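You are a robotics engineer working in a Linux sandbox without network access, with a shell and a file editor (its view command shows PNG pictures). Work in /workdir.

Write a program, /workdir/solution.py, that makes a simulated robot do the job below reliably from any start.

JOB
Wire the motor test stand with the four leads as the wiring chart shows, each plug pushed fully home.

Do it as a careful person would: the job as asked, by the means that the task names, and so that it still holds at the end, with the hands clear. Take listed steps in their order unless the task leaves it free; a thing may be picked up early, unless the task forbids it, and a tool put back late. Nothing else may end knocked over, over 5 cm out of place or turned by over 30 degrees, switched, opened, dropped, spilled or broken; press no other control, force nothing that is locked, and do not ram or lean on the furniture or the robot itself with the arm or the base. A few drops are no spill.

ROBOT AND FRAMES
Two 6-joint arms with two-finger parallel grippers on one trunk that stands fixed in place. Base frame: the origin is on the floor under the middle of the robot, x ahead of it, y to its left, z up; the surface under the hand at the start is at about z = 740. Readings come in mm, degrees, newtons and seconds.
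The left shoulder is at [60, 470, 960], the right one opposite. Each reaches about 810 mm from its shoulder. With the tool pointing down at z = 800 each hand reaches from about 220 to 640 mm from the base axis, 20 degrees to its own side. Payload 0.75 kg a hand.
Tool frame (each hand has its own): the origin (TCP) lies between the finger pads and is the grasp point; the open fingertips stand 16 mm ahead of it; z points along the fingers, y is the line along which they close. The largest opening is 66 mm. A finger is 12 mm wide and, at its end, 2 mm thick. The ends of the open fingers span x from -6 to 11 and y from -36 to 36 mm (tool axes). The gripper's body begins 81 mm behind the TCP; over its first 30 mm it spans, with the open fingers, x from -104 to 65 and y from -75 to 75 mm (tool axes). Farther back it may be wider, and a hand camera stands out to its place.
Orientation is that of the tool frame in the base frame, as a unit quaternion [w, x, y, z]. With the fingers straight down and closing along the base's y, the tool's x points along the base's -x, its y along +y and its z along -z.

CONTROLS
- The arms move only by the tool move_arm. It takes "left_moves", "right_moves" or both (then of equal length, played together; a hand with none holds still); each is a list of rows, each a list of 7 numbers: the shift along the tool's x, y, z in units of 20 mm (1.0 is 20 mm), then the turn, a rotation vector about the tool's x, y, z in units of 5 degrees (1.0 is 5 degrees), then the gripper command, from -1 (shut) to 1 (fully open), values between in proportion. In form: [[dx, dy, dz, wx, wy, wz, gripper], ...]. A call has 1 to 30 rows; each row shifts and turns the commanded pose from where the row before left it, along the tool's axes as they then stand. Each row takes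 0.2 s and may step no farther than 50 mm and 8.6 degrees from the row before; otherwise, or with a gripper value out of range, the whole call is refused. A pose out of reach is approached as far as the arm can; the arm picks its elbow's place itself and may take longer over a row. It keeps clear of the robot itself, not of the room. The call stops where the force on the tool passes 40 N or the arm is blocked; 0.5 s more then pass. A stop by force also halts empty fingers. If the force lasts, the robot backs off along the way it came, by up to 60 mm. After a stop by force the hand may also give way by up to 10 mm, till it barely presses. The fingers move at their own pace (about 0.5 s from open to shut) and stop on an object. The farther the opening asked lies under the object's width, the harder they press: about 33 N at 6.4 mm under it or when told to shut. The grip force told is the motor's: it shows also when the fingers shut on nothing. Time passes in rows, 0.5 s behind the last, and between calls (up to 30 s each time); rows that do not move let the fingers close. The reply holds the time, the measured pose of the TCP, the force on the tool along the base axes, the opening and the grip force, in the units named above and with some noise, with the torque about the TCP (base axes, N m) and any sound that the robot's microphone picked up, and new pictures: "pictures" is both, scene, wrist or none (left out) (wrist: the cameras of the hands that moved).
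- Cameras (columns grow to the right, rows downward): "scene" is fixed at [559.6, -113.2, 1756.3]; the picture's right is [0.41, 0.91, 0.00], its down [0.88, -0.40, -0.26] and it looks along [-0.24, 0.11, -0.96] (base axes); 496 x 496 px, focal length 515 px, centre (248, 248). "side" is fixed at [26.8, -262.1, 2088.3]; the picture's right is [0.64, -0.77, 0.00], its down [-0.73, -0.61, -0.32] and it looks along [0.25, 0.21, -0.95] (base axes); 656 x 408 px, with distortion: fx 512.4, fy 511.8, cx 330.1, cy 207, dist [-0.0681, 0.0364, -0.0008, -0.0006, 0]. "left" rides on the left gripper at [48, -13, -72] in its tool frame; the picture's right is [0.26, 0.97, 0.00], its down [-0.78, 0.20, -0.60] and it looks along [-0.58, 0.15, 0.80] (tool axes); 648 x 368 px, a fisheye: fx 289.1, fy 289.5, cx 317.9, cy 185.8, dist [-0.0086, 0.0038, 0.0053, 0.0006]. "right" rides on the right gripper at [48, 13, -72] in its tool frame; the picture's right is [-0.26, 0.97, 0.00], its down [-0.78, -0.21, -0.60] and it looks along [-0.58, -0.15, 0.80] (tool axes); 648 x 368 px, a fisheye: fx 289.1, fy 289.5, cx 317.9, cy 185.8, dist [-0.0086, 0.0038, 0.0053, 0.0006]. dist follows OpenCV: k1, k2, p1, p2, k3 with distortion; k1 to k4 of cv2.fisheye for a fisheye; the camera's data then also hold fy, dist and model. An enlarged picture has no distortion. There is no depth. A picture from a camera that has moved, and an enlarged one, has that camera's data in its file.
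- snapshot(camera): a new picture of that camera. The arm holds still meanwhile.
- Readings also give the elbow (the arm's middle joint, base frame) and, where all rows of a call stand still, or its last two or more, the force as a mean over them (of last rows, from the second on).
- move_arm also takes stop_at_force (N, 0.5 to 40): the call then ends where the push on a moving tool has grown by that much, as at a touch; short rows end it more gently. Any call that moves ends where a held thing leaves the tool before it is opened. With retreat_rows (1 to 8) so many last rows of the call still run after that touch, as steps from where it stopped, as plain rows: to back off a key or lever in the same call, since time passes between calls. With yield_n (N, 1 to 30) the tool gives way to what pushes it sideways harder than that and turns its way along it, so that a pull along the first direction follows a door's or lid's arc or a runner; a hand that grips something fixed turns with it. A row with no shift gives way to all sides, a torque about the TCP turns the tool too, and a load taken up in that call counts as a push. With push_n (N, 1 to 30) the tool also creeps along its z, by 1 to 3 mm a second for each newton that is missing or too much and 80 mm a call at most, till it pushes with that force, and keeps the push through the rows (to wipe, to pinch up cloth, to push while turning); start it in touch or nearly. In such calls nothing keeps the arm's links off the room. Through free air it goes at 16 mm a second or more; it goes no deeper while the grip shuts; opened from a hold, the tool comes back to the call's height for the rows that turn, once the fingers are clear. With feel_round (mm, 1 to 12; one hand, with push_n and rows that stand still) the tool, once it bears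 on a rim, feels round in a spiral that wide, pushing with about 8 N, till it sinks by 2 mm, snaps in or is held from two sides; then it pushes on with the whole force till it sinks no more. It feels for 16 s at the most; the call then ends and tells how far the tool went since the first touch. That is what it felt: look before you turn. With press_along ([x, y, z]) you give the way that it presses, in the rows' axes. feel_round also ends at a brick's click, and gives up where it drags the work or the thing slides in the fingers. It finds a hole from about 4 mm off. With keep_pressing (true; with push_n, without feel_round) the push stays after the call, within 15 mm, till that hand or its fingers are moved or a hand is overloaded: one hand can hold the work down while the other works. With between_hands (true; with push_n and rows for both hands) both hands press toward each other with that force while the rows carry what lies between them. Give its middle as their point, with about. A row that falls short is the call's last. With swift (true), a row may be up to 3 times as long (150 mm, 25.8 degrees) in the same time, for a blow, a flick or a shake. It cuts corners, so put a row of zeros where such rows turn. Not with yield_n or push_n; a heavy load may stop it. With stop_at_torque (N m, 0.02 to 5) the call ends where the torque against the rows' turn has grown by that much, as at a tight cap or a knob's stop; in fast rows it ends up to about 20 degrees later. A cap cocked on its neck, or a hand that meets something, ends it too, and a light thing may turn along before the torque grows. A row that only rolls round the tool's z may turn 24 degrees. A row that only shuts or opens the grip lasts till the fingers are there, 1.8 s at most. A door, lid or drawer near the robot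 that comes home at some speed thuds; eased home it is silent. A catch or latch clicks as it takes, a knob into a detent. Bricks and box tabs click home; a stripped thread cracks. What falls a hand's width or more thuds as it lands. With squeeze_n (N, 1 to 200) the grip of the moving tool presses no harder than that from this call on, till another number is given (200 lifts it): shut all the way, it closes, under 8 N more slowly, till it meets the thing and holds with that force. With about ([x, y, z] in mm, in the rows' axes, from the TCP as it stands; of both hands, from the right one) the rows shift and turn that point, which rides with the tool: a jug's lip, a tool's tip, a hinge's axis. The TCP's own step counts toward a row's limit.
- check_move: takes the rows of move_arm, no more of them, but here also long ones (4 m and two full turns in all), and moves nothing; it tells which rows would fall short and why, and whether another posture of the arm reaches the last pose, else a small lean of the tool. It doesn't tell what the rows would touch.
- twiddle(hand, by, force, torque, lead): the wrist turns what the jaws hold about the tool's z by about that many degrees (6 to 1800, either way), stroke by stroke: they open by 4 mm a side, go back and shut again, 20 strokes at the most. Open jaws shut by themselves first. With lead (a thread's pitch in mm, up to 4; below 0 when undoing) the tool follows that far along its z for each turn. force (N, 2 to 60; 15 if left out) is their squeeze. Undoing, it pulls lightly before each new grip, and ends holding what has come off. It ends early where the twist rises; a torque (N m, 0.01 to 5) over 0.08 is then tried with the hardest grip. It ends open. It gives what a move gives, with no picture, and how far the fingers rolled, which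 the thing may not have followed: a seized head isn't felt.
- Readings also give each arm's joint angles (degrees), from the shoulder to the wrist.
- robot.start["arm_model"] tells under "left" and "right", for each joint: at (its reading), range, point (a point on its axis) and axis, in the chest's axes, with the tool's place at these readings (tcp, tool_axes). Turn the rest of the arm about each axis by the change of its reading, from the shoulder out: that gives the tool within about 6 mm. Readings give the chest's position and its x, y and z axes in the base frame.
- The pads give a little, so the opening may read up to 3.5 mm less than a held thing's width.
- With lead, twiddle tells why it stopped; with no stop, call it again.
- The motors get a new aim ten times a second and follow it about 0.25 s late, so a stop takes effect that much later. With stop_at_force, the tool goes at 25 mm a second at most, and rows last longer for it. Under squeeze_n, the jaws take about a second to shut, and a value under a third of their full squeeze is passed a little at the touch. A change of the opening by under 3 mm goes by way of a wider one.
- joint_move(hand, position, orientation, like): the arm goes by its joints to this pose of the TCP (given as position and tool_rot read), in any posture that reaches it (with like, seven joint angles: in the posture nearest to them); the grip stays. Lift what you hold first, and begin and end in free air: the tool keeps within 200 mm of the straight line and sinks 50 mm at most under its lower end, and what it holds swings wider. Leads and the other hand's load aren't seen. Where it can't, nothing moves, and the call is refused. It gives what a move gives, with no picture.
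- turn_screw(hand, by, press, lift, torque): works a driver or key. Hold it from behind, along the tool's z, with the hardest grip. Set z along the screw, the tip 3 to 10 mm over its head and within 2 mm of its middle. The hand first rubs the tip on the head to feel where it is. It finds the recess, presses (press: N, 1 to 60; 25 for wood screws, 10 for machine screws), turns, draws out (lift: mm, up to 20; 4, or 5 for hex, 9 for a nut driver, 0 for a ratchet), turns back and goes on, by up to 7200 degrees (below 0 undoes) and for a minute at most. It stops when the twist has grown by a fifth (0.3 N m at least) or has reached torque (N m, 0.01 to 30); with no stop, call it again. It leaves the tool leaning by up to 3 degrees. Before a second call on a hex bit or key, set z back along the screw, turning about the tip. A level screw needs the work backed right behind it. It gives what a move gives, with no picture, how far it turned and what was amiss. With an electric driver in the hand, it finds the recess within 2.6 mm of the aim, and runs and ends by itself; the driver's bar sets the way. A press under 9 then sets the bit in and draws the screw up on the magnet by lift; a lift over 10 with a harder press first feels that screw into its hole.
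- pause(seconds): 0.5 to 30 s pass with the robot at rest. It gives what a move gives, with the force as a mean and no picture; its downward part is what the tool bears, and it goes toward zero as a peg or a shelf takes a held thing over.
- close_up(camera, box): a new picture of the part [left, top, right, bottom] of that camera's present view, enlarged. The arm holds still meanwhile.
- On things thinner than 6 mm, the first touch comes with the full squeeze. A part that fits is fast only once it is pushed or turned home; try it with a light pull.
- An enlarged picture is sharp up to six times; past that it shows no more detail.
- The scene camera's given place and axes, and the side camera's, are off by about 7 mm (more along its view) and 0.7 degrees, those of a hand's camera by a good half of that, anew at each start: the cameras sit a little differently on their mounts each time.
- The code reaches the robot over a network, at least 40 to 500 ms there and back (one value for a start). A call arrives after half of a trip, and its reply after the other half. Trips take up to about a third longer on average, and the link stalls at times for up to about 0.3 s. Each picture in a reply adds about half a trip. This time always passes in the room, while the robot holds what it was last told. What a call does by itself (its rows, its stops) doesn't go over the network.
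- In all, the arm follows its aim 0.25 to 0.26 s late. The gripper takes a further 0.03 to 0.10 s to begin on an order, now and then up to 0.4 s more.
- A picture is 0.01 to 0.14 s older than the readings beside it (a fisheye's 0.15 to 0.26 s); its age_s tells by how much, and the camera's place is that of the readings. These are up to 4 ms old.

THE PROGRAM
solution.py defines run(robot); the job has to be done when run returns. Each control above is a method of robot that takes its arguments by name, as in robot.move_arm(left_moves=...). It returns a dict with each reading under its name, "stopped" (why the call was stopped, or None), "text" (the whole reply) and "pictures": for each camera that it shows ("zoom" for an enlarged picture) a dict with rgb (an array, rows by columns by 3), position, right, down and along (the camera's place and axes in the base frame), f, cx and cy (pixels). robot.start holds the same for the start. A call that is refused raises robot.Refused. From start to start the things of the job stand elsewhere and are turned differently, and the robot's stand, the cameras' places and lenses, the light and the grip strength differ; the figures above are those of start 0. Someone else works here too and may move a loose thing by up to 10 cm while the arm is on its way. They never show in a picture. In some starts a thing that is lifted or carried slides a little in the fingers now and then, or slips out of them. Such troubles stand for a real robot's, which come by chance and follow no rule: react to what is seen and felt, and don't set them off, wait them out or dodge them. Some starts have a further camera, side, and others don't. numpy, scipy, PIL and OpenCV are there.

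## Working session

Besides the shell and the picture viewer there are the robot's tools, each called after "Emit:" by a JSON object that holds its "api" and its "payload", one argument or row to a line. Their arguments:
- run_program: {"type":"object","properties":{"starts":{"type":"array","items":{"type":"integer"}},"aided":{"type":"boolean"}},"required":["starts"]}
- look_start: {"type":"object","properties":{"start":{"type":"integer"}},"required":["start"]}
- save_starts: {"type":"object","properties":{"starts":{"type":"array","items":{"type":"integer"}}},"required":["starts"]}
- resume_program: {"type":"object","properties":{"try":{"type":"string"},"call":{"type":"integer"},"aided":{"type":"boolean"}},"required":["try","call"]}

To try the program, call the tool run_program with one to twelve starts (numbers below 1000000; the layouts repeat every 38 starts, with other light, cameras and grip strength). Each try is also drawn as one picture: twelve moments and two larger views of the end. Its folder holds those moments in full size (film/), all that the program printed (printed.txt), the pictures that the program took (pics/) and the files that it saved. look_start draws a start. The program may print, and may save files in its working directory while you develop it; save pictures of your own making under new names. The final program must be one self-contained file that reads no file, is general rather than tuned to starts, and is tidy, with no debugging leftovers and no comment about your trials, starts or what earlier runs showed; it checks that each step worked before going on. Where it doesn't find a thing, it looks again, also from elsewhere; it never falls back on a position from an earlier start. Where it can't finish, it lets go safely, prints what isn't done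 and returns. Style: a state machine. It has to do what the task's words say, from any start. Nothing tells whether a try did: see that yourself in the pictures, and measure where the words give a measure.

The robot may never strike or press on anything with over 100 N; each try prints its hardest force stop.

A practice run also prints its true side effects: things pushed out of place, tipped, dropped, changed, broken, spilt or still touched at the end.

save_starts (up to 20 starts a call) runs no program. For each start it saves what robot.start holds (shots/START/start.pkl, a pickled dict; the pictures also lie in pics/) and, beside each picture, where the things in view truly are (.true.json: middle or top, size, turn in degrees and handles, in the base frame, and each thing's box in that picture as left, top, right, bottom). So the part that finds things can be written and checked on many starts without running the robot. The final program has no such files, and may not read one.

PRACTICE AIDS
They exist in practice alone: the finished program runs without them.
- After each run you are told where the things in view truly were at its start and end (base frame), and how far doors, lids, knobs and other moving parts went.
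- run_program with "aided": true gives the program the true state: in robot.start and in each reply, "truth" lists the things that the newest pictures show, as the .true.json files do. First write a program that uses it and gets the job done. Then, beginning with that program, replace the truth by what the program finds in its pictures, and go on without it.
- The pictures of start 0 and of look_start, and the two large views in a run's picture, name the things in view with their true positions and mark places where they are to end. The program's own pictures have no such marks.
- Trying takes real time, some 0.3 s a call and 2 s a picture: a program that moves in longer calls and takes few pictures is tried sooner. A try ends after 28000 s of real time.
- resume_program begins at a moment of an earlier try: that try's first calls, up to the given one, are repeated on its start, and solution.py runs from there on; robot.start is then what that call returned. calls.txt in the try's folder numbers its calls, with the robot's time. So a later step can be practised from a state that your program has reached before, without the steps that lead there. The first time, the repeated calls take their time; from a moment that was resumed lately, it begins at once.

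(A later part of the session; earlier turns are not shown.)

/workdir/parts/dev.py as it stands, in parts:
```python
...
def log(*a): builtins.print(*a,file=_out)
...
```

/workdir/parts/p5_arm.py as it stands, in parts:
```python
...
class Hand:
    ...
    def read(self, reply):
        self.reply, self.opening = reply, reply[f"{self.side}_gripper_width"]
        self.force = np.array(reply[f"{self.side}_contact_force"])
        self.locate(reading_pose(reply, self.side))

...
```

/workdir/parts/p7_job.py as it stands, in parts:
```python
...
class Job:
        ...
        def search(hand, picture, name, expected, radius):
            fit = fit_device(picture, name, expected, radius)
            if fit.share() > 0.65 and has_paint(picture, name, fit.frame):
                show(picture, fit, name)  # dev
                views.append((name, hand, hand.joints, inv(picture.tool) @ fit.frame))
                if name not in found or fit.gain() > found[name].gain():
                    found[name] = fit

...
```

View /workdir/v/a.png

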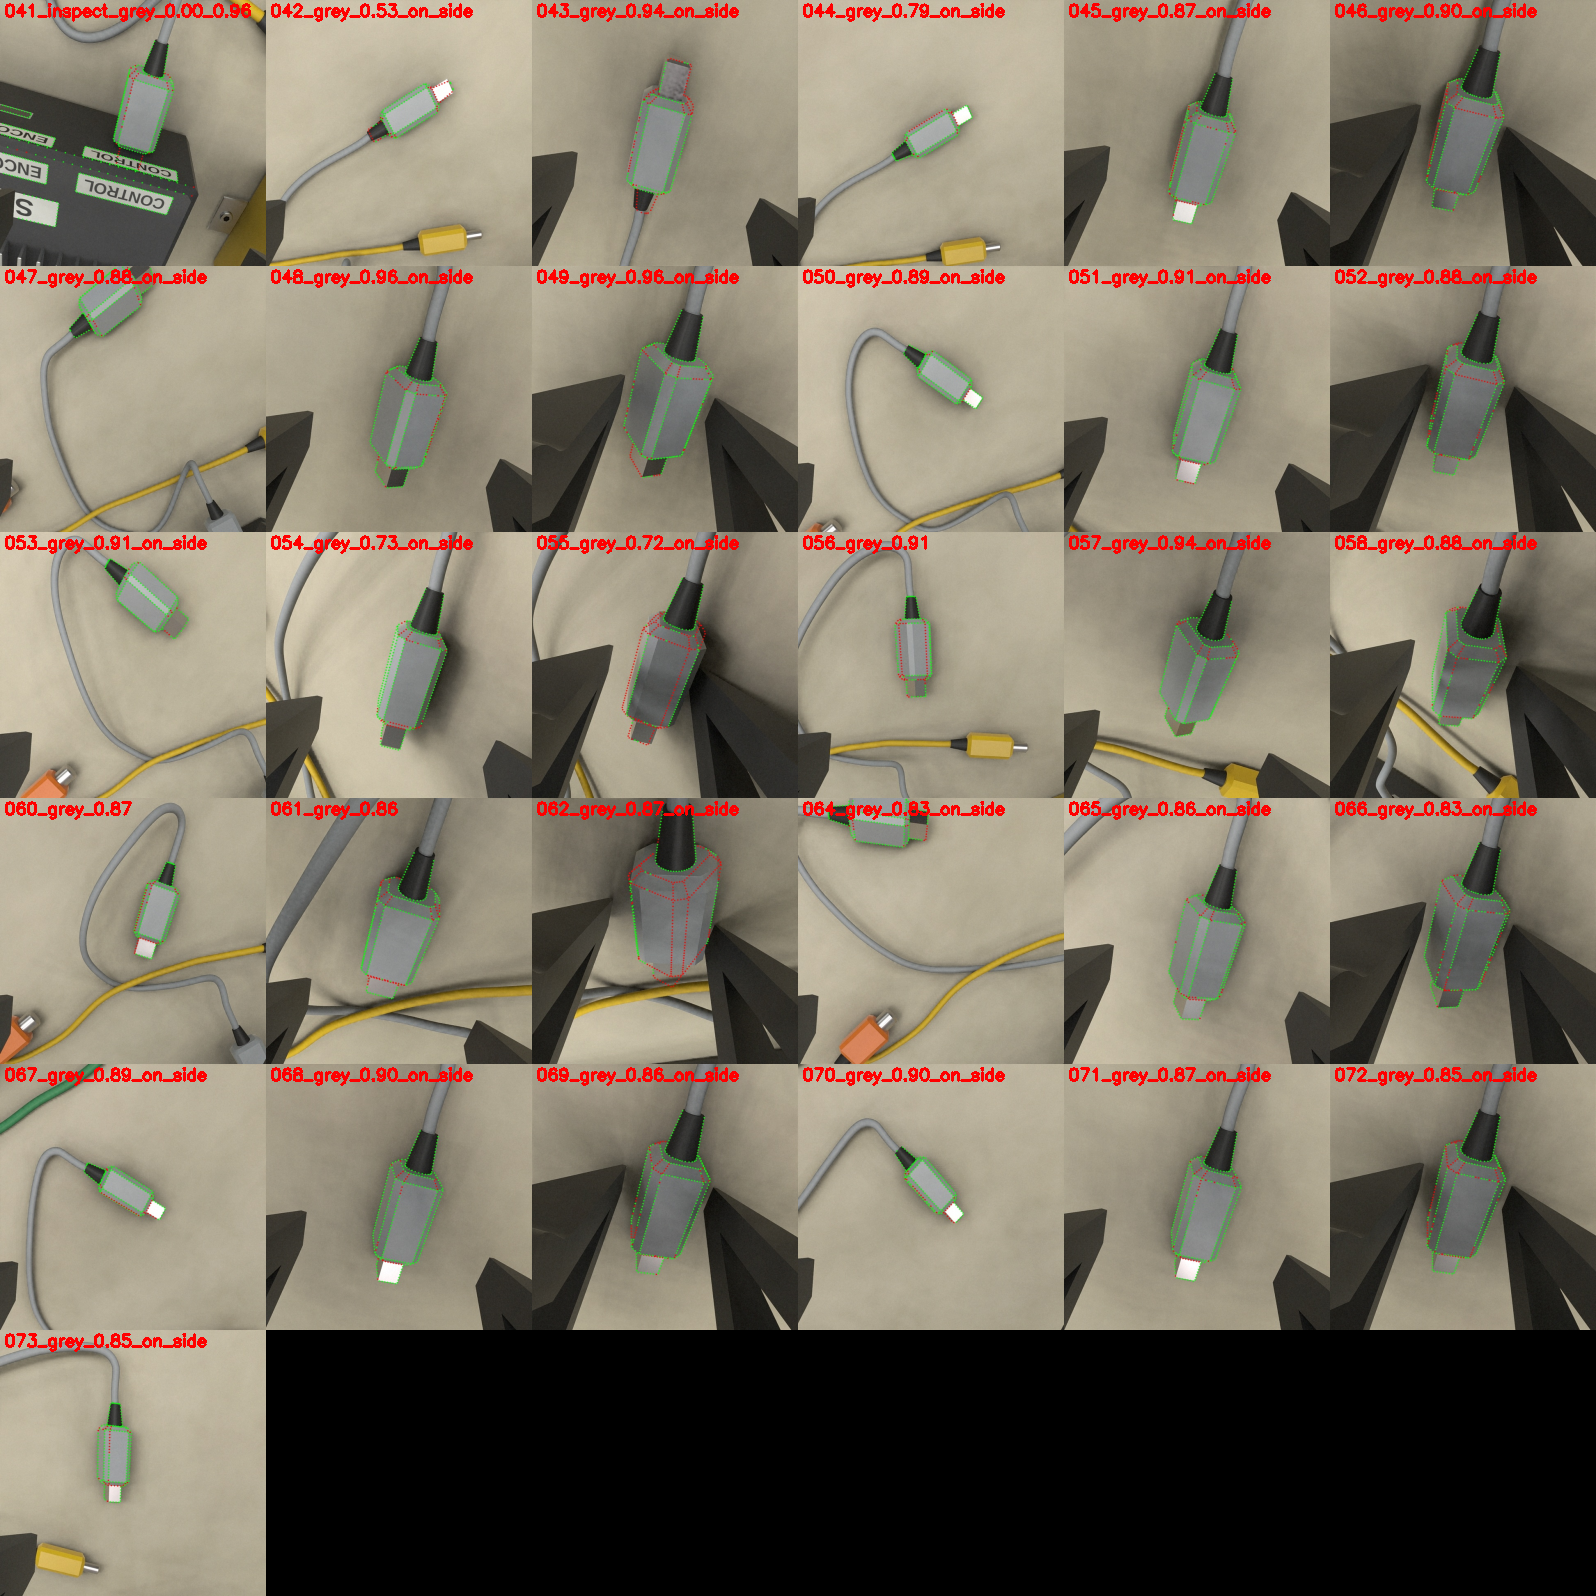

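```bash
cd /workdir; cat > wd.py <<'E'
import sys,glob,re
for d in sorted(glob.glob('runs/'+sys.argv[1])):
    L=open(d+'/log.txt').read().split('\n'); plan=''
    for i,l in enumerate(L):
        if l.startswith('  PLAN'): plan=re.sub(r' +',' ',l)[:70]
        if l=='STATE withdraw':
            j=max(k for k in range(i) if L[k] in('STATE push','STATE align'))
            print(d[5:],plan)
            k0=max(k for k in range(j) if L[k].startswith('REL'))
            for m in L[k0:i]:
                if m.startswith('REL'): print('    ',re.sub(r' +',' ',m)[:52].split('held')[0],end='')
                if m.startswith('PRESS'): print('\n     ',m,end='')
                if re.match(r'   \d+\.\d [lr] at',m): print(' F',re.sub(r' +',' ',re.search(r'F (\[.*?\])',m)[1]),end='')
            print()
E
python wd.py '030_start1[69]'; python wd.py '030_start18' | head -32
```

```text
030_start16  PLAN grey [449. 49. 745.] -> servo t0f0 left direct st -26 op 29 dep 
     REL [-14.21 2.2 -1.1 ] [0.54 0.33 0.55]  F [-3.1 3.7 4. ]     REL [ 0.79 -1.65 0.54] [-0.57 -3.28 -0.08] 
      PRESS 0 F [-4.8 4.2 -0.4]     REL [-0.52 1.63 -3.4 ] [-0.03 0.63 0.49] 
      PRESS 0 F [-4.7 3.4 0.1]     REL [ 0.12 3.19 -2.9 ] [0.42 0.47 0.25] 
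      PRESS 3 F [-7.1 0.9 4.8]     REL [ 0.33 2.99 -2.72] [0.09 0.33 0.6 ] 
      PRESS 6 F [-14.2 6.4 2.7]     REL [ 0.24 2.66 -2.79] [0.52 0.32 0.11] 
      PRESS 0 F [-1.8 0.4 0.6]
030_start16  PLAN grey [449. 49. 745.] -> servo t0f0 left direct st -26 op 29 dep 
     REL [-17.81 -2.99 3.18] [ 0.13 0.21 -0.35]  F [-5.8 4.1 4.6]     REL [-1.27 0.48 -1.28] [-0.45 0.24 -0.64] 
      PRESS 0 F [-5.2 5.9 2. ]     REL [ 1.5 1.34 -1.26] [ 0.25 -0.32 1.1 ] 
      PRESS 0 F [-6.2 1.2 3.4]     REL [ 0.22 0.75 -1.87] [ 0.05 0.01 -0.34] 
      PRESS 3 F [-8.4 3.9 4. ]     REL [ 0.25 -0.3 -2.07] [ 0.17 0.19 -0.19] 
      PRESS 6 F [-12.3 4. 4.4]     REL [ 0.24 -0.26 -2.04] [ 0.34 0.2 -0.48] 
      PRESS 0 F [-4.6 2.1 0.3]
030_start16  PLAN orange [ 430. -235. 745.] -> motor t0f0 right direct st -17 op 3
     REL [-13.02 2.59 -0.38] [-0.48 0.37 -0.41]  F [-8.2 -5.7 3.1]     REL [-2.17 2.12 0.59] [ 0.05 0.4 -0.56] 
      PRESS 0 F [-4.8 -3.8 3.3]     REL [-0.61 2.91 1. ] [ 0.02 0. -0.25] 
      PRESS 0 F [-3.1 0.2 5.1]     REL [-0.69 3.08 0.78] [ 0.02 -0.06 -0. ] 
      PRESS 3 F [-8.9 -2.8 5.1]     REL [-0.58 3.34 0.43] [-0.15 -0.17 0.22] 
      PRESS 6 F [-10.9 0.3 5.2]     REL [-0.64 3.7 0.15] [-0.11 -0.15 0.45] 
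      PRESS 0 F [-1.6 1.2 2.4]
030_start19  PLAN orange [ 376. -294. 749.] -> motor t0f0 right direct st -17 op 3
     REL [-11.52 0.57 -1.4 ] [ 0.02 0.28 -0.24]  F [-5.2 -6.6 2.6]     REL [-1.52 0.62 1.36] [-0.39 -0.14 -0.1 ] 
      PRESS 0 F [-2.6 -0.9 0.7]     REL [-0.69 2.88 0.91] [ 0.39 -0.03 -0.15] 
      PRESS 0 F [-8. -6.4 2.2]     REL [-0.66 2.37 -0.11] [ 0.37 0.12 -0.14] 
      PRESS 3 F [-6.8 -3.7 3.9]     REL [-0.6 2.47 -0.18] [0.43 0.05 0.27] 
      PRESS 6 F [-15.7 -9.3 2.8]     REL [-0.52 2.46 -0.17] [0.38 0.08 0.47] 
      PRESS 0 F [-5.9 -6. 2.6]
030_start18  PLAN grey [268. 231. 743.] -> jog b t0f0 left direct st -17 op 35 dep
     REL [-10.83 0.22 -0.78] [-0.36 0.18 0.87]  F [-9.9 1.3 1.2]     REL [-0.83 0.81 -0.48] [0.04 0.2 0.5 ] 
      PRESS 0 F [-6.4 1. 2.5]     REL [ 0.7 0.33 -0.47] [ 0.11 0.05 -0.05] 
      PRESS 0 F [-11. 1.8 3.4]     REL [ 0.7 0.43 -0.86] [0.12 0.16 0.1 ] 
      PRESS 3 F [-8.1 -0.2 4.1]     REL [ 0.74 0.21 -1. ] [ 0.18 0.32 -0.05] 
      PRESS 6 F [-11.2 0.3 5.9]     REL [ 0.75 0.38 -1.07] [0.23 0.3 0.3 ] 
      PRESS 0 F [-6.8 0.1 2.3]
030_start18  PLAN grey [507. 133. 748.] -> servo t0f0 left direct st -26 op 29 dep
     REL [-14.04 0.32 -2.97] [-0.54 -0.56 0.69]  F [-8.8 5.2 2.5]     REL [ 0.22 3.96 -1.17] [-0.12 -0.02 0.75] 
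      PRESS 0 F [-12.6 6.7 3.3]     REL [ 0.31 3.82 -1.71] [0.28 0.21 0.54] 
      PRESS 0 F [-11.4 6.3 4. ]     REL [ 0.33 3.73 -1.76] [0.27 0.22 0.58] 
      PRESS 3 F [-15.7 6.4 6.6]     REL [ 0.34 3.56 -1.79] [0.54 0.43 0.57] 
      PRESS 6 F [-19.2 5.8 5. ]     REL [ 0.44 3.47 -1.76] [1.16 0.39 1.03] 
      PRESS 0 F [-4. -0.2 4.5]
030_start18  PLAN orange [ 425. -230. 745.] -> motor t0f0 right direct st -17 op 3
     REL [-13.88 -0.61 -0.34] [-0.31 0.16 0.14]  F [-10.9 -9.5 3.9]     REL [-0.85 5.75 -0.81] [-0.06 0.09 0.36] 
      PRESS 0 F [ 3.8 5.3 -0.3]     REL [-1.02 5.74 -2.43] [ 0.14 -0.08 0.54] 
      PRESS 0 F [2.8 4.8 0.3]     REL [-1.04 5.68 -2.55] [ 0.11 -0.11 0.53] 
      PRESS 3 F [-1.2 5. -0.3]     REL [-1.08 5.45 -3.05] [ 0.17 -0.02 0.66] 
      PRESS 6 F [-0.2 8.1 -0.2]     REL [-1.02 5.35 -3.43] [ 0.2 -0.18 0.61] 
      PRESS 0 F [ 5. 5.5 -2.5]
030_start18  PLAN yellow [388. 260. 743.] -> servo t0f0 left direct st -26 op 24 d
     REL [-13.56 2.72 -0.02] [-0.2 -0. -1.19]  F [-13. 9.7 4.2]     REL [-0.86 -6.92 -1.42] [-0.05 0.67 0.36] 
      PRESS 0 F [ 7.9 -9. -4.7]     REL [-1.08 -3.54 -8.07] [ 0.05 0.15 -0.54] 
      PRESS 0 F [ 8.7 -9.4 -3. ]     REL [-1.03 -3.39 -8.04] [ 0.01 0.13 -0.5 ] 
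      PRESS 3 F [-0.6 -3.7 -3. ]     REL [-1.02 -2.45 -7.96] [ 0.19 0.23 -0.39] 
      PRESS 6 F [-2. -6.6 -2.3]     REL [-0.96 -1.99 -7.86] [ 0.21 0.36 -0.72] 
      PRESS 0 F [-0.5 -0.2 -3.3]
030_start18  PLAN green [385. 471. 744.] -> servo t0f0 left direct st -17 op 37 de
     REL [-13.27 -1.17 -0.96] [-0.32 0.19 -1. ]  F [-10.6 7.2 3.5]     REL [-0.46 -3.9 -0.69] [0.04 0.08 0.01] 
      PRESS 0 F [-3.5 0.7 1.2]     REL [-0.45 -3.93 -0.79] [0.04 0.11 0.01] 
      PRESS 0 F [-2.9 0.7 1.8]     REL [-0.48 -3.94 -0.86] [-0.01 0.14 -0.01] 
```

```bash
cd /workdir && ls && wc -l parts/* && cat final.sh mk.sh ed.py e6.py
```

```text
base.py
caldev.py
calfin.py
calplug.py
cover.py
dv.py
e1.py
e2.py
e3.py
e4.py
e5.py
e6.py
e7.py
e8.py
ed.py
final.sh
geo.py
kin.py
lad.py
log.txt
mk.sh
mont.py
moves020.pkl
ov.py
parts
parts_old1
parts_old2
parts_old3
parts_old4
pics
pics020.pkl
pushes.py
runs
seg.py
seqs.pkl
shots
solution.py
start0
summ.py
summ2.py
t.py
t1.py
t10.py
t11.py
t12.py
t13.py
t2.py
t3.py
t4.py
t5.py
t6.py
t7.py
t8.py
t9.py
v
wd.py
   34 parts/dev.py
  118 parts/p1_geometry.py
  116 parts/p2_models.py
  224 parts/p3_fit.py
  120 parts/p4_find.py
  253 parts/p5_arm.py
  232 parts/p6_plan.py
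  446 parts/p7_job.py
 1543 total
#!/bin/bash
# final.sh [out] : the self-contained build
cd /workdir; python - "${1:-solution.py}" <<'P'
import sys,glob
parts=[open(f).read().strip('\n') for f in sorted(glob.glob('parts/p[0-9]*.py'))]
s='\n\n\n'.join(parts)+'\n'
s=''.join(l for l in s.splitlines(True) if not l.rstrip().endswith('# dev'))
open(sys.argv[1],'w').write(s)
P
#!/bin/bash
# mk.sh exp.py : development build
cd /workdir; python - "$@" <<'P'
import sys,glob
parts=[open(f).read() for f in sorted(glob.glob('parts/p[0-9]*.py'))]
s='\n\n'.join(parts)+'\n\n'+open('parts/dev.py').read()
for f in sys.argv[1:]: s+='\n\n'+open(f).read()
s+='\n_run=run\ndef run(robot):\n    try: _run(robot)\n    except Cap: print("capped")\n    finally: save()\n'
open('solution.py','w').write(s)
P
def edit(f,*pairs):
    f='/workdir/parts/'+[x for x in __import__('os').listdir('/workdir/parts') if x.startswith(f)][0]
    p=open(f).read()
    for a,b in zip(pairs[::2],pairs[1::2]):
        assert p.count(a)==1,(p.count(a),a)
        p=p.replace(a,b)
    open(f,'w').write(p)
def between(f,a,b):
    f='/workdir/parts/'+[x for x in __import__('os').listdir('/workdir/parts') if x.startswith(f)][0]
    p=open(f).read(); assert p.count(a)==1,a
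    i=p.index(a); return p[i:p.index(b,i+1)]
CAP[0]=1300
```

```bash
cd /workdir && cat parts/p7_job.py
```

```text
# ---------------------------------------------------------------------------- the job

PUSHES = (0, 0, 3, 6, 9, 11, 13, 13, 15, 17)
"""The forces with which a plug is pressed, one after the other, till it is home."""
CARRY_LEVEL = SOCKET_LEVEL + 34
MOST_TRIES, MOST_SURVEYS, MOST_MISSES, MOST_CHECKS, MOST_REFUSALS = 10, 5, 3, 4, 4


def standing(x, y, yaw):
    return pose([x, y, SOCKET_LEVEL], yaw * Z)


def calibrate(hands, devices, views):
    """Finds the joints' offsets and the devices' poses that agree best with all views of the devices."""
    def misfit(values):
        offsets, places = dict(zip(hands, values[:12].reshape(2, 6))), dict(zip(devices, values[12:].reshape(-1, 3)))
        errors = [inv(standing(*places[name])) @ hand.chain.forward(joints + offsets[hand])[0] @ seen for name, hand, joints, seen in views]
        return np.r_[np.ravel([np.r_[error[:3, 3] / 2, turn_of(error) / 0.6] for error in errors]), values[:12] / np.tile([0.7] * 3 + [3] * 3, 2)]

    start = np.r_[np.zeros(12), np.ravel([(*frame[:2, 3], heading(frame)) for frame in devices.values()])]
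    values = least_squares(misfit, start, loss="soft_l1", f_scale=2).x
    log("calibrated", values, "rms", np.sqrt((misfit(values) ** 2).mean()), len(views))  # dev
    for hand, offsets in zip(hands, values[:12].reshape(2, 6)):
        hand.correct(offsets)
    return {name: standing(*each) for name, each in zip(devices, values[12:].reshape(-1, 3))}


class Job:
    """The state machine. Each state is a method that returns the next one; the last returns None.

    prepare > find_devices > survey > choose > approach > choose > grasp > lift > carry > align > push >
    release > choose ... > check > finish > report. The states rake and lay_down put a plug where it
    is easier to take; withdraw and let_go lead back from a step that didn't work.
    """

    def __init__(self, robot):
        self.robot, self.hands = robot, [Hand(robot, side) for side in ("left", "right")]
        self.stand = None
        self.plugs, self.leads, self.plans = [], [], {}  # the loose plugs, the leads' courses, the best grips
        self.fresh = False  # whether nothing was moved since the last survey
        self.hand = self.grip = None  # the working hand and how it takes its plug
        self.expected = self.held = None  # that plug's pose on the table, and in the hand
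        self.device = None  # its device's pose, as the working hand sees it
        self.searches = self.surveys = self.misses = self.checks = self.refusals = 0

    def run(self):
        state = self.prepare
        while state:
            log("STATE", state.__name__)  # dev
            try:
                state = state()
            except self.robot.Refused as refusal:
                print(f"A call was refused: {refusal}")
                state = self.after_refusal()

    # ------------------------------------------------------------------------ helpers

    def after_refusal(self):
        self.refusals += 1
        if self.refusals > MOST_REFUSALS + 2:
            return self.report
        if self.held is not None:
            return self.withdraw if self.in_socket() else self.lay_down
        return self.finish if self.refusals > MOST_REFUSALS else self.choose if self.stand else self.prepare

    def park(self, hand):
        hand.set_opening(FULL_OPENING)
        hand.swing(view_pose([275, 370 * hand.sign, TABLE], 400, 0, -13))

    def use(self, hand):
        """Makes this the working hand, and takes the other out of the way."""
        if self.hand not in (None, hand):
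            self.park(self.hand)
        self.hand = hand

    def view(self, hand, centre, distance, yaw, tilt, radius):
        self.use(hand)
        hand.set_opening(FULL_OPENING)
        hand.swing(view_pose(centre, distance, yaw, tilt))
        return hand.look(centre, radius)

    def rise(self):
        """Takes the open hand back along its fingers and then up, to where it can swing freely."""
        hand, self.held = self.hand, None
        back = hand.chain.drawn_in(moved(hand.tool, 30 * unit(Z - hand.tool[:3, 2])))
        hand.move(back, hand.chain.drawn_in(moved(back, max(0, TABLE + 150 - back[2, 3]) * Z)))

    def holding(self):
        return self.hand.opening > (2.0 if self.grip.station == BOOT_STATION else self.grip.plug.size[0] - 6)

    def note_plug(self, plug):
        """Puts a plug on the list of loose ones, in place of an older sight of it."""
        self.plugs = [each for each in self.plugs if each.colour != plug.colour or norm((each.middle - plug.middle)[:2]) > 30] + [plug]

    def socket_for(self, plug):
        """The socket that this plug sticks in, else the free one on its side of the lead, or None."""
        twins = [each for each in self.plugs if each.colour == plug.colour and each is not plug]
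        free = [socket for socket in self.stand.pair(plug.colour) if not socket.home and socket not in map(self.stand.holder, twins)]
        holder = self.stand.holder(plug)
        if holder or not free:
            return holder if holder in free else None
        on_left = plug.middle[1] > twins[0].middle[1] if twins else heading(plug.frame) > 0
        return free[-1 if on_left else 0]

    def postponement(self, grip):
        """Free plugs go first, and leads that won't come to lie over other plugs; a begun lead is finished."""
        right, left = self.stand.pair(grip.plug.colour)
        span = left.frame[1, 3] - right.frame[1, 3]
        buried = sum(-40 < plug.middle[1] - right.frame[1, 3] < span + 40 and plug.middle[0] > self.stand.front - 100 - span / 4
                     for plug in self.plugs if plug.colour != grip.plug.colour)
        order = -2 if right.home or left.home else 2 * buried + span / 150
        return order + np.clip(grip.hindrance - 1.5, 0, 3.5) + 0.8 * len(grip.socket.failed) + 0.2 * grip.direct - 1.0 * grip.plug.close

    def see_socket(self, radius=0):
        """Measures the held plug and its device. False if they aren't both seen well."""
        socket, hand, shape = self.grip.socket, self.hand, PLUGS[self.grip.plug.colour]
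        picture = hand.look(place(hand.tool @ self.held, (5 + radius) * X), 50 + radius)
        plug = fit_held(picture, socket.colour, self.held)
        device = fit_device(picture, socket.device, self.device, radius, shape.screens(plug.frame, 1.5))
        if device.share() < 0.6:
            device = fit_device(picture, socket.device, self.device, 20, shape.screens(plug.frame, 1.5))
        show(picture, [plug, device], "both")  # dev
        if plug.share() < 0.4 or device.share() < 0.5:
            return False
        self.held, self.device = inv(picture.tool) @ plug.frame, device.frame
        log("REL", self.tip(), turn_of(inv(self.device) @ plug.frame), "held", self.held[:3, 3], turn_of(inv(self.grip.held()) @ self.held))  # dev
        return True

    def tip(self):
        """The held plug's tip in the socket's axes."""
        return place(inv(self.device @ self.grip.socket.on_device) @ self.hand.tool @ self.held, PLUGS[self.grip.plug.colour].tip_length * X)

    def in_socket(self):
        return self.tip()[0] > -1 and norm(self.tip()[1:]) < 10

    def tool_for(self, tip):
        """The hand's pose that has the plug in line with the socket, with its tip here."""
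        return self.device @ self.grip.socket.on_device @ pose(tip - PLUGS[self.grip.plug.colour].tip_length * X) @ inv(self.held)

    def fits_socket(self):
        """Whether the hand can push the plug home, as it now holds it."""
        tool = self.tool_for((PLUGS[self.grip.plug.colour].tip_length + 1) * X)
        return self.hand.chain.posture(tool) is not None and self.stand.clearance(tool, self.hand.opening) > 1 and tool[2, 2] < -0.66

    def press(self, lead, force, advance):
        """Presses the plug along the socket's axis. Once the tip is in, the socket guides it sideways."""
        tip, length = self.tip(), PLUGS[self.grip.plug.colour].tip_length
        target = self.tool_for(np.r_[min(tip[0] + advance, length + 0.5), tip[1:] * (tip[0] > 2)])
        log("PRESS", force)  # dev
        return self.hand.press(target, lead, force * self.device[:3, 0], place(self.hand.tool @ self.held, length * X))

    def inspect(self, socket):
        """Looks at a socket and notes whether its plug is home; one that is only partly in is to be taken again."""
        colour, centre, partly_in = socket.colour, place(socket.frame, -5 * X), None
        for distance, yaw in ((190, 0), (230, 20), (230, -20)):
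            hand = max(self.hands, key=lambda each: each.chain.spare_reach(view_pose(centre, distance, yaw, 10)) + 60 * (each is self.hand))
            picture = self.view(hand, centre, distance, yaw, 10, 60)
            device = fit_device(picture, socket.device, self.stand.devices[socket.device], 15, PLUGS[colour].screens(socket.frame, 3)[:1])
            starts = [device.frame @ socket.on_device @ pose(depth * X) for depth in (1, -3, -7)]
            plug = max((Plug(colour, fit_plug(picture, colour, start, (8, 0.5, 0.2, 1, 1, 1)), picture, True) for start in starts), key=Plug.quality)
            short = PLUGS[colour].home_depth - (inv(device.frame) @ plug.fit.frame)[0, 3]
            show(picture, [plug.fit, device], f"inspect {colour} {short:.2f} {plug.likeness:.2f}")  # dev
            seen = device.share() > 0.6 and plug.likeness > 0.4 and plug.fit.share() > 0.4
            socket.home, partly_in = seen and short < 0.5, plug if seen else partly_in
            if socket.home:
                return
        self.fresh = False
        if partly_in:
            partly_in.close = False
            self.note_plug(partly_in)

    # ------------------------------------------------------------------------ states

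    def prepare(self):
        """Both hands go aside, take the table's colour and find their cameras' true places."""
        for hand in self.hands:
            self.park(hand)
        for hand in self.hands:
            hand.white = np.median(hand.look([320, 330 * hand.sign, TABLE], 80).rgb.reshape(-1, 3), axis=0)
            for yaw in (30, -30, 0):
                if hand.find_fingers():
                    break
                self.view(hand, [320, 330 * hand.sign, TABLE], 300, yaw, -13, 80)
        return self.find_devices

    def find_devices(self):
        """Searches the far side of the table, then views each device from several sides."""
        row, found, views = 505 + (0, 60, -60)[self.searches % 3], {}, []
        self.searches += 1

        def search(hand, picture, name, expected, radius):
            fit = fit_device(picture, name, expected, radius)
            if fit.share() > 0.65 and has_paint(picture, name, fit.frame):
                show(picture, fit, name)  # dev
                views.append((name, hand, hand.joints, inv(picture.tool) @ fit.frame))
                if name not in found or fit.gain() > found[name].gain():
                    found[name] = fit

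        def best(name):
            return standing(*found[name].frame[:2, 3], heading(found[name].frame))

        for hand, y in itertools.product(self.hands, (370, 120)):
            picture = self.view(hand, [row - 25, y * hand.sign, TABLE + 20], 390, 0, 12, 165)
            for name, aside in itertools.product(DEVICES, (-80, 0, 80)):
                search(hand, picture, name, standing(row, y * hand.sign + aside, 0), 55)
        views.clear()
        for hand, name, (yaw, tilt, distance) in itertools.product(self.hands[::-1], list(found), ((0, 20, 280), (35, 32, 330), (-35, 32, 330))):
            centre = place(best(name), (15, 0, 20))
            if centre[1] * hand.sign > -200 and hand.chain.posture(view_pose(centre, distance, yaw, tilt)) is not None:
                search(hand, self.view(hand, centre, distance, yaw, tilt, DEVICES[name].width / 2 + 45), name, best(name), 65)
        views = [(name, hand, joints, seen) for name, hand, joints, seen in views
                 if norm((hand.chain.forward(joints)[0] @ seen - best(name))[:2, 3]) < 45]
        if len({name for name, *_ in views}) < len(DEVICES):
            return self.find_devices if self.searches < 3 else self.finish
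        self.stand = Stand(calibrate(self.hands, {name: best(name) for name in found}, views))
        return self.survey

    def survey(self):
        """Looks over the whole table for the loose plugs; after a fruitless look, from other places."""
        aside, yaw = ((0, 0), (50, 25), (-50, -25))[self.surveys % 3]
        far, screens, seen, leads = self.stand.front - 55, self.stand.screens(), [], []
        for hand in sorted(self.hands, key=lambda each: each is not self.hand):
            for x, y, tilt in ((far, 120, 8), (275, 120, -13), (far, 370, 8), (275, 370, -13)):
                picture = self.view(hand, [x, y * hand.sign + aside, TABLE], 400, yaw, tilt, 160)
                grid = corners(np.arange(x - 130, min(x + 130, self.stand.front), 3), y * hand.sign + aside + np.arange(-150, 150, 3), [TABLE + 4])
                grid = grid[picture.shows(grid) & ~picture.hidden(grid, screens)]
                leads += [(colour, grid[picture.values(picture.masks[colour], grid) > 0.6, :2]) for colour in PLUGS]
                here = [plug_at(picture, colour, point) for colour in PLUGS if not all(socket.home for socket in self.stand.pair(colour))
                        for point in thick_spots(picture, colour, screens) if 160 < point[0] < self.stand.front + 60 and abs(point[1]) < 600]
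                show(picture, [plug.fit for plug in here], "survey")  # dev
                seen += [plug for plug in here if plug.likeness > (0.45 if self.surveys else 0.6)]
        self.plugs, self.leads, self.fresh = [], leads, True
        for plug in sorted(seen, key=Plug.quality, reverse=True):
            alike = [each for each in self.plugs if each.colour == plug.colour]
            room = sum(not socket.home for socket in self.stand.pair(plug.colour))
            if len(alike) < room and all(norm((each.middle - plug.middle)[:2]) > 30 for each in alike):
                self.plugs.append(plug)
        self.surveys += 1
        log("PLUGS", *[f"\n     {p.colour} {p.middle} {heading(p.frame):.0f} {p.likeness:.2f}" for p in self.plugs])  # dev
        return self.choose

    def choose(self):
        """Picks the plug to take next, and how."""
        if all(socket.home or socket.tries >= MOST_TRIES for socket in self.stand.sockets):
            return self.check
        wanted = [(plug, self.socket_for(plug)) for plug in self.plugs]
        wanted = [(plug, socket) for plug, socket in wanted if socket and socket.tries < MOST_TRIES]
        self.plans = {key: self.plans[key] if key in self.plans else best_grip(self.stand, self.hands, *key) for key in wanted}
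        grip = min(filter(None, self.plans.values()), key=self.postponement, default=None)
        log_plans(self, grip)  # dev
        if grip is None:
            return self.survey if self.surveys < MOST_SURVEYS else self.check
        if not (grip.direct or grip.plug.close or self.fresh):
            return self.survey
        self.grip, self.expected = grip, grip.plug.fit.frame
        self.plugs.remove(grip.plug)
        if not grip.plug.close:
            return self.approach
        self.use(grip.hand)
        grip.socket.tries += 1
        self.fresh, self.misses, self.surveys = False, 0, 0
        for each in self.plugs:
            each.close = False
        return self.rake if grip.rakes else self.grasp

    def approach(self):
        """Looks at the chosen plug from close above it."""
        hand, middle = self.grip.hand, place(self.expected, MIDDLE)
        yaw = hand.chain.bearing(middle)
        tilt = next((tilt for tilt in (-10, 0, 10, 20) if hand.chain.spare_reach(view_pose(middle, 270, yaw, tilt)) > 10), 30)
        seen = plug_near(self.view(hand, middle, 270, yaw, tilt, 80), self.grip.plug.colour, self.expected, 75, self.stand.screens())
        if seen is None:
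            return self.survey if self.surveys < MOST_SURVEYS else self.choose
        self.note_plug(seen)
        return self.choose

    def rake(self):
        """Sets the shut fingers behind the cable, as near to the plate as the robot lets them, and draws the plug out."""
        grip, hand, frame = self.grip, self.hand, self.grip.plug.frame
        behind, slack = grip.tool(frame), BOOT_STATION - grip.station
        grip.socket.places.append(frame[:3, 3])
        hand.set_opening(grip.opening)
        if hand.swing(moved(behind, 15 * X + 125 * Z)) and hand.move(moved(behind, 15 * X + 14 * Z)):
            hand.ease(moved(behind, 14 * Z))
            hand.ease(moved(hand.tool, (behind[2, 3] - hand.tool[2, 3]) * Z))
            hand.wipe((OPEN_TABLE + 0.6 * slack - hand.tool[0, 3]) * X - 0.3 * slack * frame[1, 0] * Y)
            hand.move(moved(hand.tool, 25 * Z - 5 * X))
            self.expected = moved(self.expected, 30 * X)
        self.rise()
        return self.approach

    def grasp(self):
        """Brings the fingers round the plug, looking on the way, and shuts them."""
        grip, hand, plug = self.grip, self.hand, self.grip.plug
        hand.set_opening(next((wide for wide in (52, 42) if self.stand.clearance(grip.tool(plug.frame, 45), wide) > 8), grip.opening))
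        if not (hand.swing(grip.tool(plug.frame, 125)) and hand.move(grip.tool(plug.frame, 45))):
            return self.let_go
        seen = plug_near(hand.look(plug.middle, 45), plug.colour, plug.fit.frame, 20, self.stand.screens())
        if seen is None or norm(seen.middle - plug.middle) > 15 or seen.frame[:3, 0] @ plug.frame[:3, 0] < 0.95:
            return self.let_go
        frame = seen.frame
        if not (hand.open_to(grip.opening) and hand.move(grip.tool(frame, 14)) and hand.ease(grip.tool(frame))):
            return self.let_go
        if grip.station != BOOT_STATION:
            closer = plug_near(hand.look(seen.middle, 40), plug.colour, seen.fit.frame, 0, [])
            frame = closer.frame if closer and norm(closer.middle - seen.middle) < 6 else frame
        if norm(hand.tool[:3, 3] - grip.tool(frame)[:3, 3]) > 1.3:
            hand.ease(grip.tool(frame))
        log("GRASP error", (inv(frame) @ hand.tool)[:3, 3] - grip.tool(np.eye(4))[:3, 3])  # dev
        hand.open_to(0)
        if not self.holding() or hand.opening > (13 if grip.station == BOOT_STATION else plug.size[0] + (1.5 if grip.direct else 6)):
            return self.let_go
        self.held = pose((inv(hand.tool) @ grip.tool(frame))[:3, 3] * (1, 0, 1)) @ grip.held()
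        self.device = self.stand.devices[grip.socket.device]
        return self.push if self.stand.holder(plug) else self.lift

    def lift(self):
        """Lifts the plug, first drawing it out from under a lead that lies on it, and sees how it sits in the fingers."""
        hand, grip, frame = self.hand, self.grip, self.grip.plug.frame
        up, drawn = (grip.tool(frame, 1) - grip.tool(frame))[:3, 3], moved(hand.tool, 2 * Z - 35 * frame[:3, 0])
        start = drawn if grip.covered and self.stand.clearance(drawn, hand.opening) > 3 else hand.tool
        ways = [moved(start, 62 * up - back * frame[:3, 0]) for back in (10, 0)]
        lifted = max(ways, key=lambda tool: min(10, self.stand.clearance(tool, hand.opening)))
        if not (hand.move(start, hand.chain.drawn_in(lifted)) and self.holding() and grip.direct):
            return self.lay_down
        picture = hand.look(place(hand.tool @ self.held, MIDDLE), 40)
        fit = fit_held(picture, grip.plug.colour, self.held)
        show(picture, fit, "held")  # dev
        if fit.share() < 0.4:
            return self.lay_down
        self.held = inv(picture.tool) @ fit.frame
        log("HELD", turn_of(inv(grip.held()) @ self.held), (inv(grip.held()) @ self.held)[:3, 3])  # dev
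        return self.carry if self.fits_socket() else self.lay_down

    def carry(self):
        """Takes the plug along the front of the devices, above the plugs in them, to its socket."""
        hand = self.hand
        clear = moved(hand.tool, min(0, self.stand.front - 65 - hand.tool[0, 3]) * X)
        ready = hand.chain.drawn_in(self.tool_for(np.array([-42, 0, CARRY_LEVEL - SOCKET_LEVEL])))
        return self.align if hand.move(clear, ready) and self.holding() else self.lay_down

    def align(self):
        """Lines the plug up before its socket. The last stretch goes along the axis, so that all joints lead that way."""
        hand = self.hand
        if not (self.see_socket(15) and self.fits_socket() and all(hand.move(self.tool_for(-gap * X)) for gap in (24, 10))):
            return self.lay_down
        return self.push if self.holding() and self.see_socket() and hand.ease(self.tool_for(-3 * X)) else self.withdraw

    def push(self):
        """Presses the plug in, a little harder each time, till it has snapped in and goes no farther."""
        shape, stops = PLUGS[self.grip.plug.colour], 0
        if not self.see_socket():
            return self.withdraw
        lead, home = self.hand.lead_toward(self.device[:3, 0]), shape.tip_length + shape.home_depth
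        for force in PUSHES:
            before = self.tip()[0]
            stops += not self.press(lead, force, 1)
            if not self.holding():
                return self.let_go
            self.see_socket()
            depth = self.tip()[0]
            if (force > 10 and depth > home - 0.8 and depth < before + 0.3) or (force > 5 and depth < 0.8) or stops > 1:
                break
        self.press(lead, 0, 0)
        return self.release if depth > home - 2.5 else self.withdraw

    def withdraw(self):
        """Draws a plug that didn't go in straight back, to line it up anew."""
        self.misses += 1
        if self.holding():
            self.hand.move(moved(self.hand.tool, -(self.tip()[0] + 30) * self.device[:3, 0]))
        if not self.holding() or self.in_socket():
            return self.let_go
        return self.align if self.misses < MOST_MISSES else self.lay_down

    def release(self):
        """Lets go of a plug in its socket, and makes sure that it is home."""
        self.hand.open_to(self.grip.plug.size[0] + 14)
        self.rise()
        self.inspect(self.grip.socket)
        return self.choose

    def lay_down(self):
        """Puts the held plug on the table, where it is easier to take or else where it came from."""
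        hand, grip, socket = self.hand, self.grip, self.grip.socket
        if not self.holding():
            return self.let_go
        socket.places.append(grip.plug.frame[:3, 3])
        leads = KDTree(np.concatenate([points for colour, points in self.leads if colour != socket.colour] + [np.zeros((1, 2))]))
        frame = resting_place(self.stand, self.hands, grip, self.held, leads)
        frame = grip.plug.frame if frame is None else frame
        log("LAY at", frame[:3, 3], heading(frame))  # dev
        tool, opening = frame @ inv(self.held), grip.plug.size[0] + 14
        tool = moved(tool, max(1, TABLE + 2 - place(tool, hand_points(opening))[:, 2].min()) * Z)
        high = moved(hand.tool, max(0, CARRY_LEVEL - (hand.tool @ self.held)[2, 3]) * Z + min(0, self.stand.front - 65 - hand.tool[0, 3]) * X)
        above = hand.chain.drawn_in(moved(tool, (CARRY_LEVEL - frame[2, 3]) * Z))
        if not (hand.move(high, above, moved(tool, 12 * Z)) and self.holding()):
            if self.holding():
                hand.move(moved(hand.tool, min(0, tool[2, 3] + 12 - hand.tool[2, 3]) * Z))
            return self.let_go
        hand.ease(tool)
        hand.open_to(opening)
        self.expected = pose(frame[:3, 3], heading(frame) * Z)
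        self.rise()
        socket.failed = socket.failed + [grip] if grip.direct else []
        return self.approach

    def let_go(self):
        """After a grip that failed or a plug that slipped out: opens, rises and looks for the plug again."""
        hand, grip = self.hand, self.grip
        if self.held is not None:
            last = hand.tool @ self.held
            self.expected = last if self.in_socket() else pose([*last[:2, 3], TABLE + grip.plug.size[1] / 2], heading(last) * Z)
        hand.open_to(max(grip.opening, hand.opening))
        self.rise()
        grip.socket.failed.append(grip)
        return self.approach

    def check(self):
        """Looks at all sockets once more, as later work may have pulled a plug out."""
        self.checks, self.surveys = self.checks + 1, 0
        done = [socket for socket in self.stand.sockets if socket.home]
        for socket in sorted(done, key=lambda each: -each.frame[1, 3] * self.hand.sign):
            self.inspect(socket)
        return self.finish if all(socket.home for socket in done) or self.checks >= MOST_CHECKS else self.choose

    def finish(self):
        """Takes the working hand clear of the stand."""
        if self.hand:
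            self.park(self.hand)
        return self.report

    def report(self):
        if self.stand is None:
            print("Not done: the devices were not all found, so no lead is plugged in.")
        elif all(socket.home for socket in self.stand.sockets):
            print("All eight plugs are home.")
        else:
            for socket in self.stand.sockets:
                if not socket.home:
                    print(f"Not done: the {socket.colour} plug is not home in the {socket.device}.")
        return None


def run(robot):
    Job(robot).run()
```

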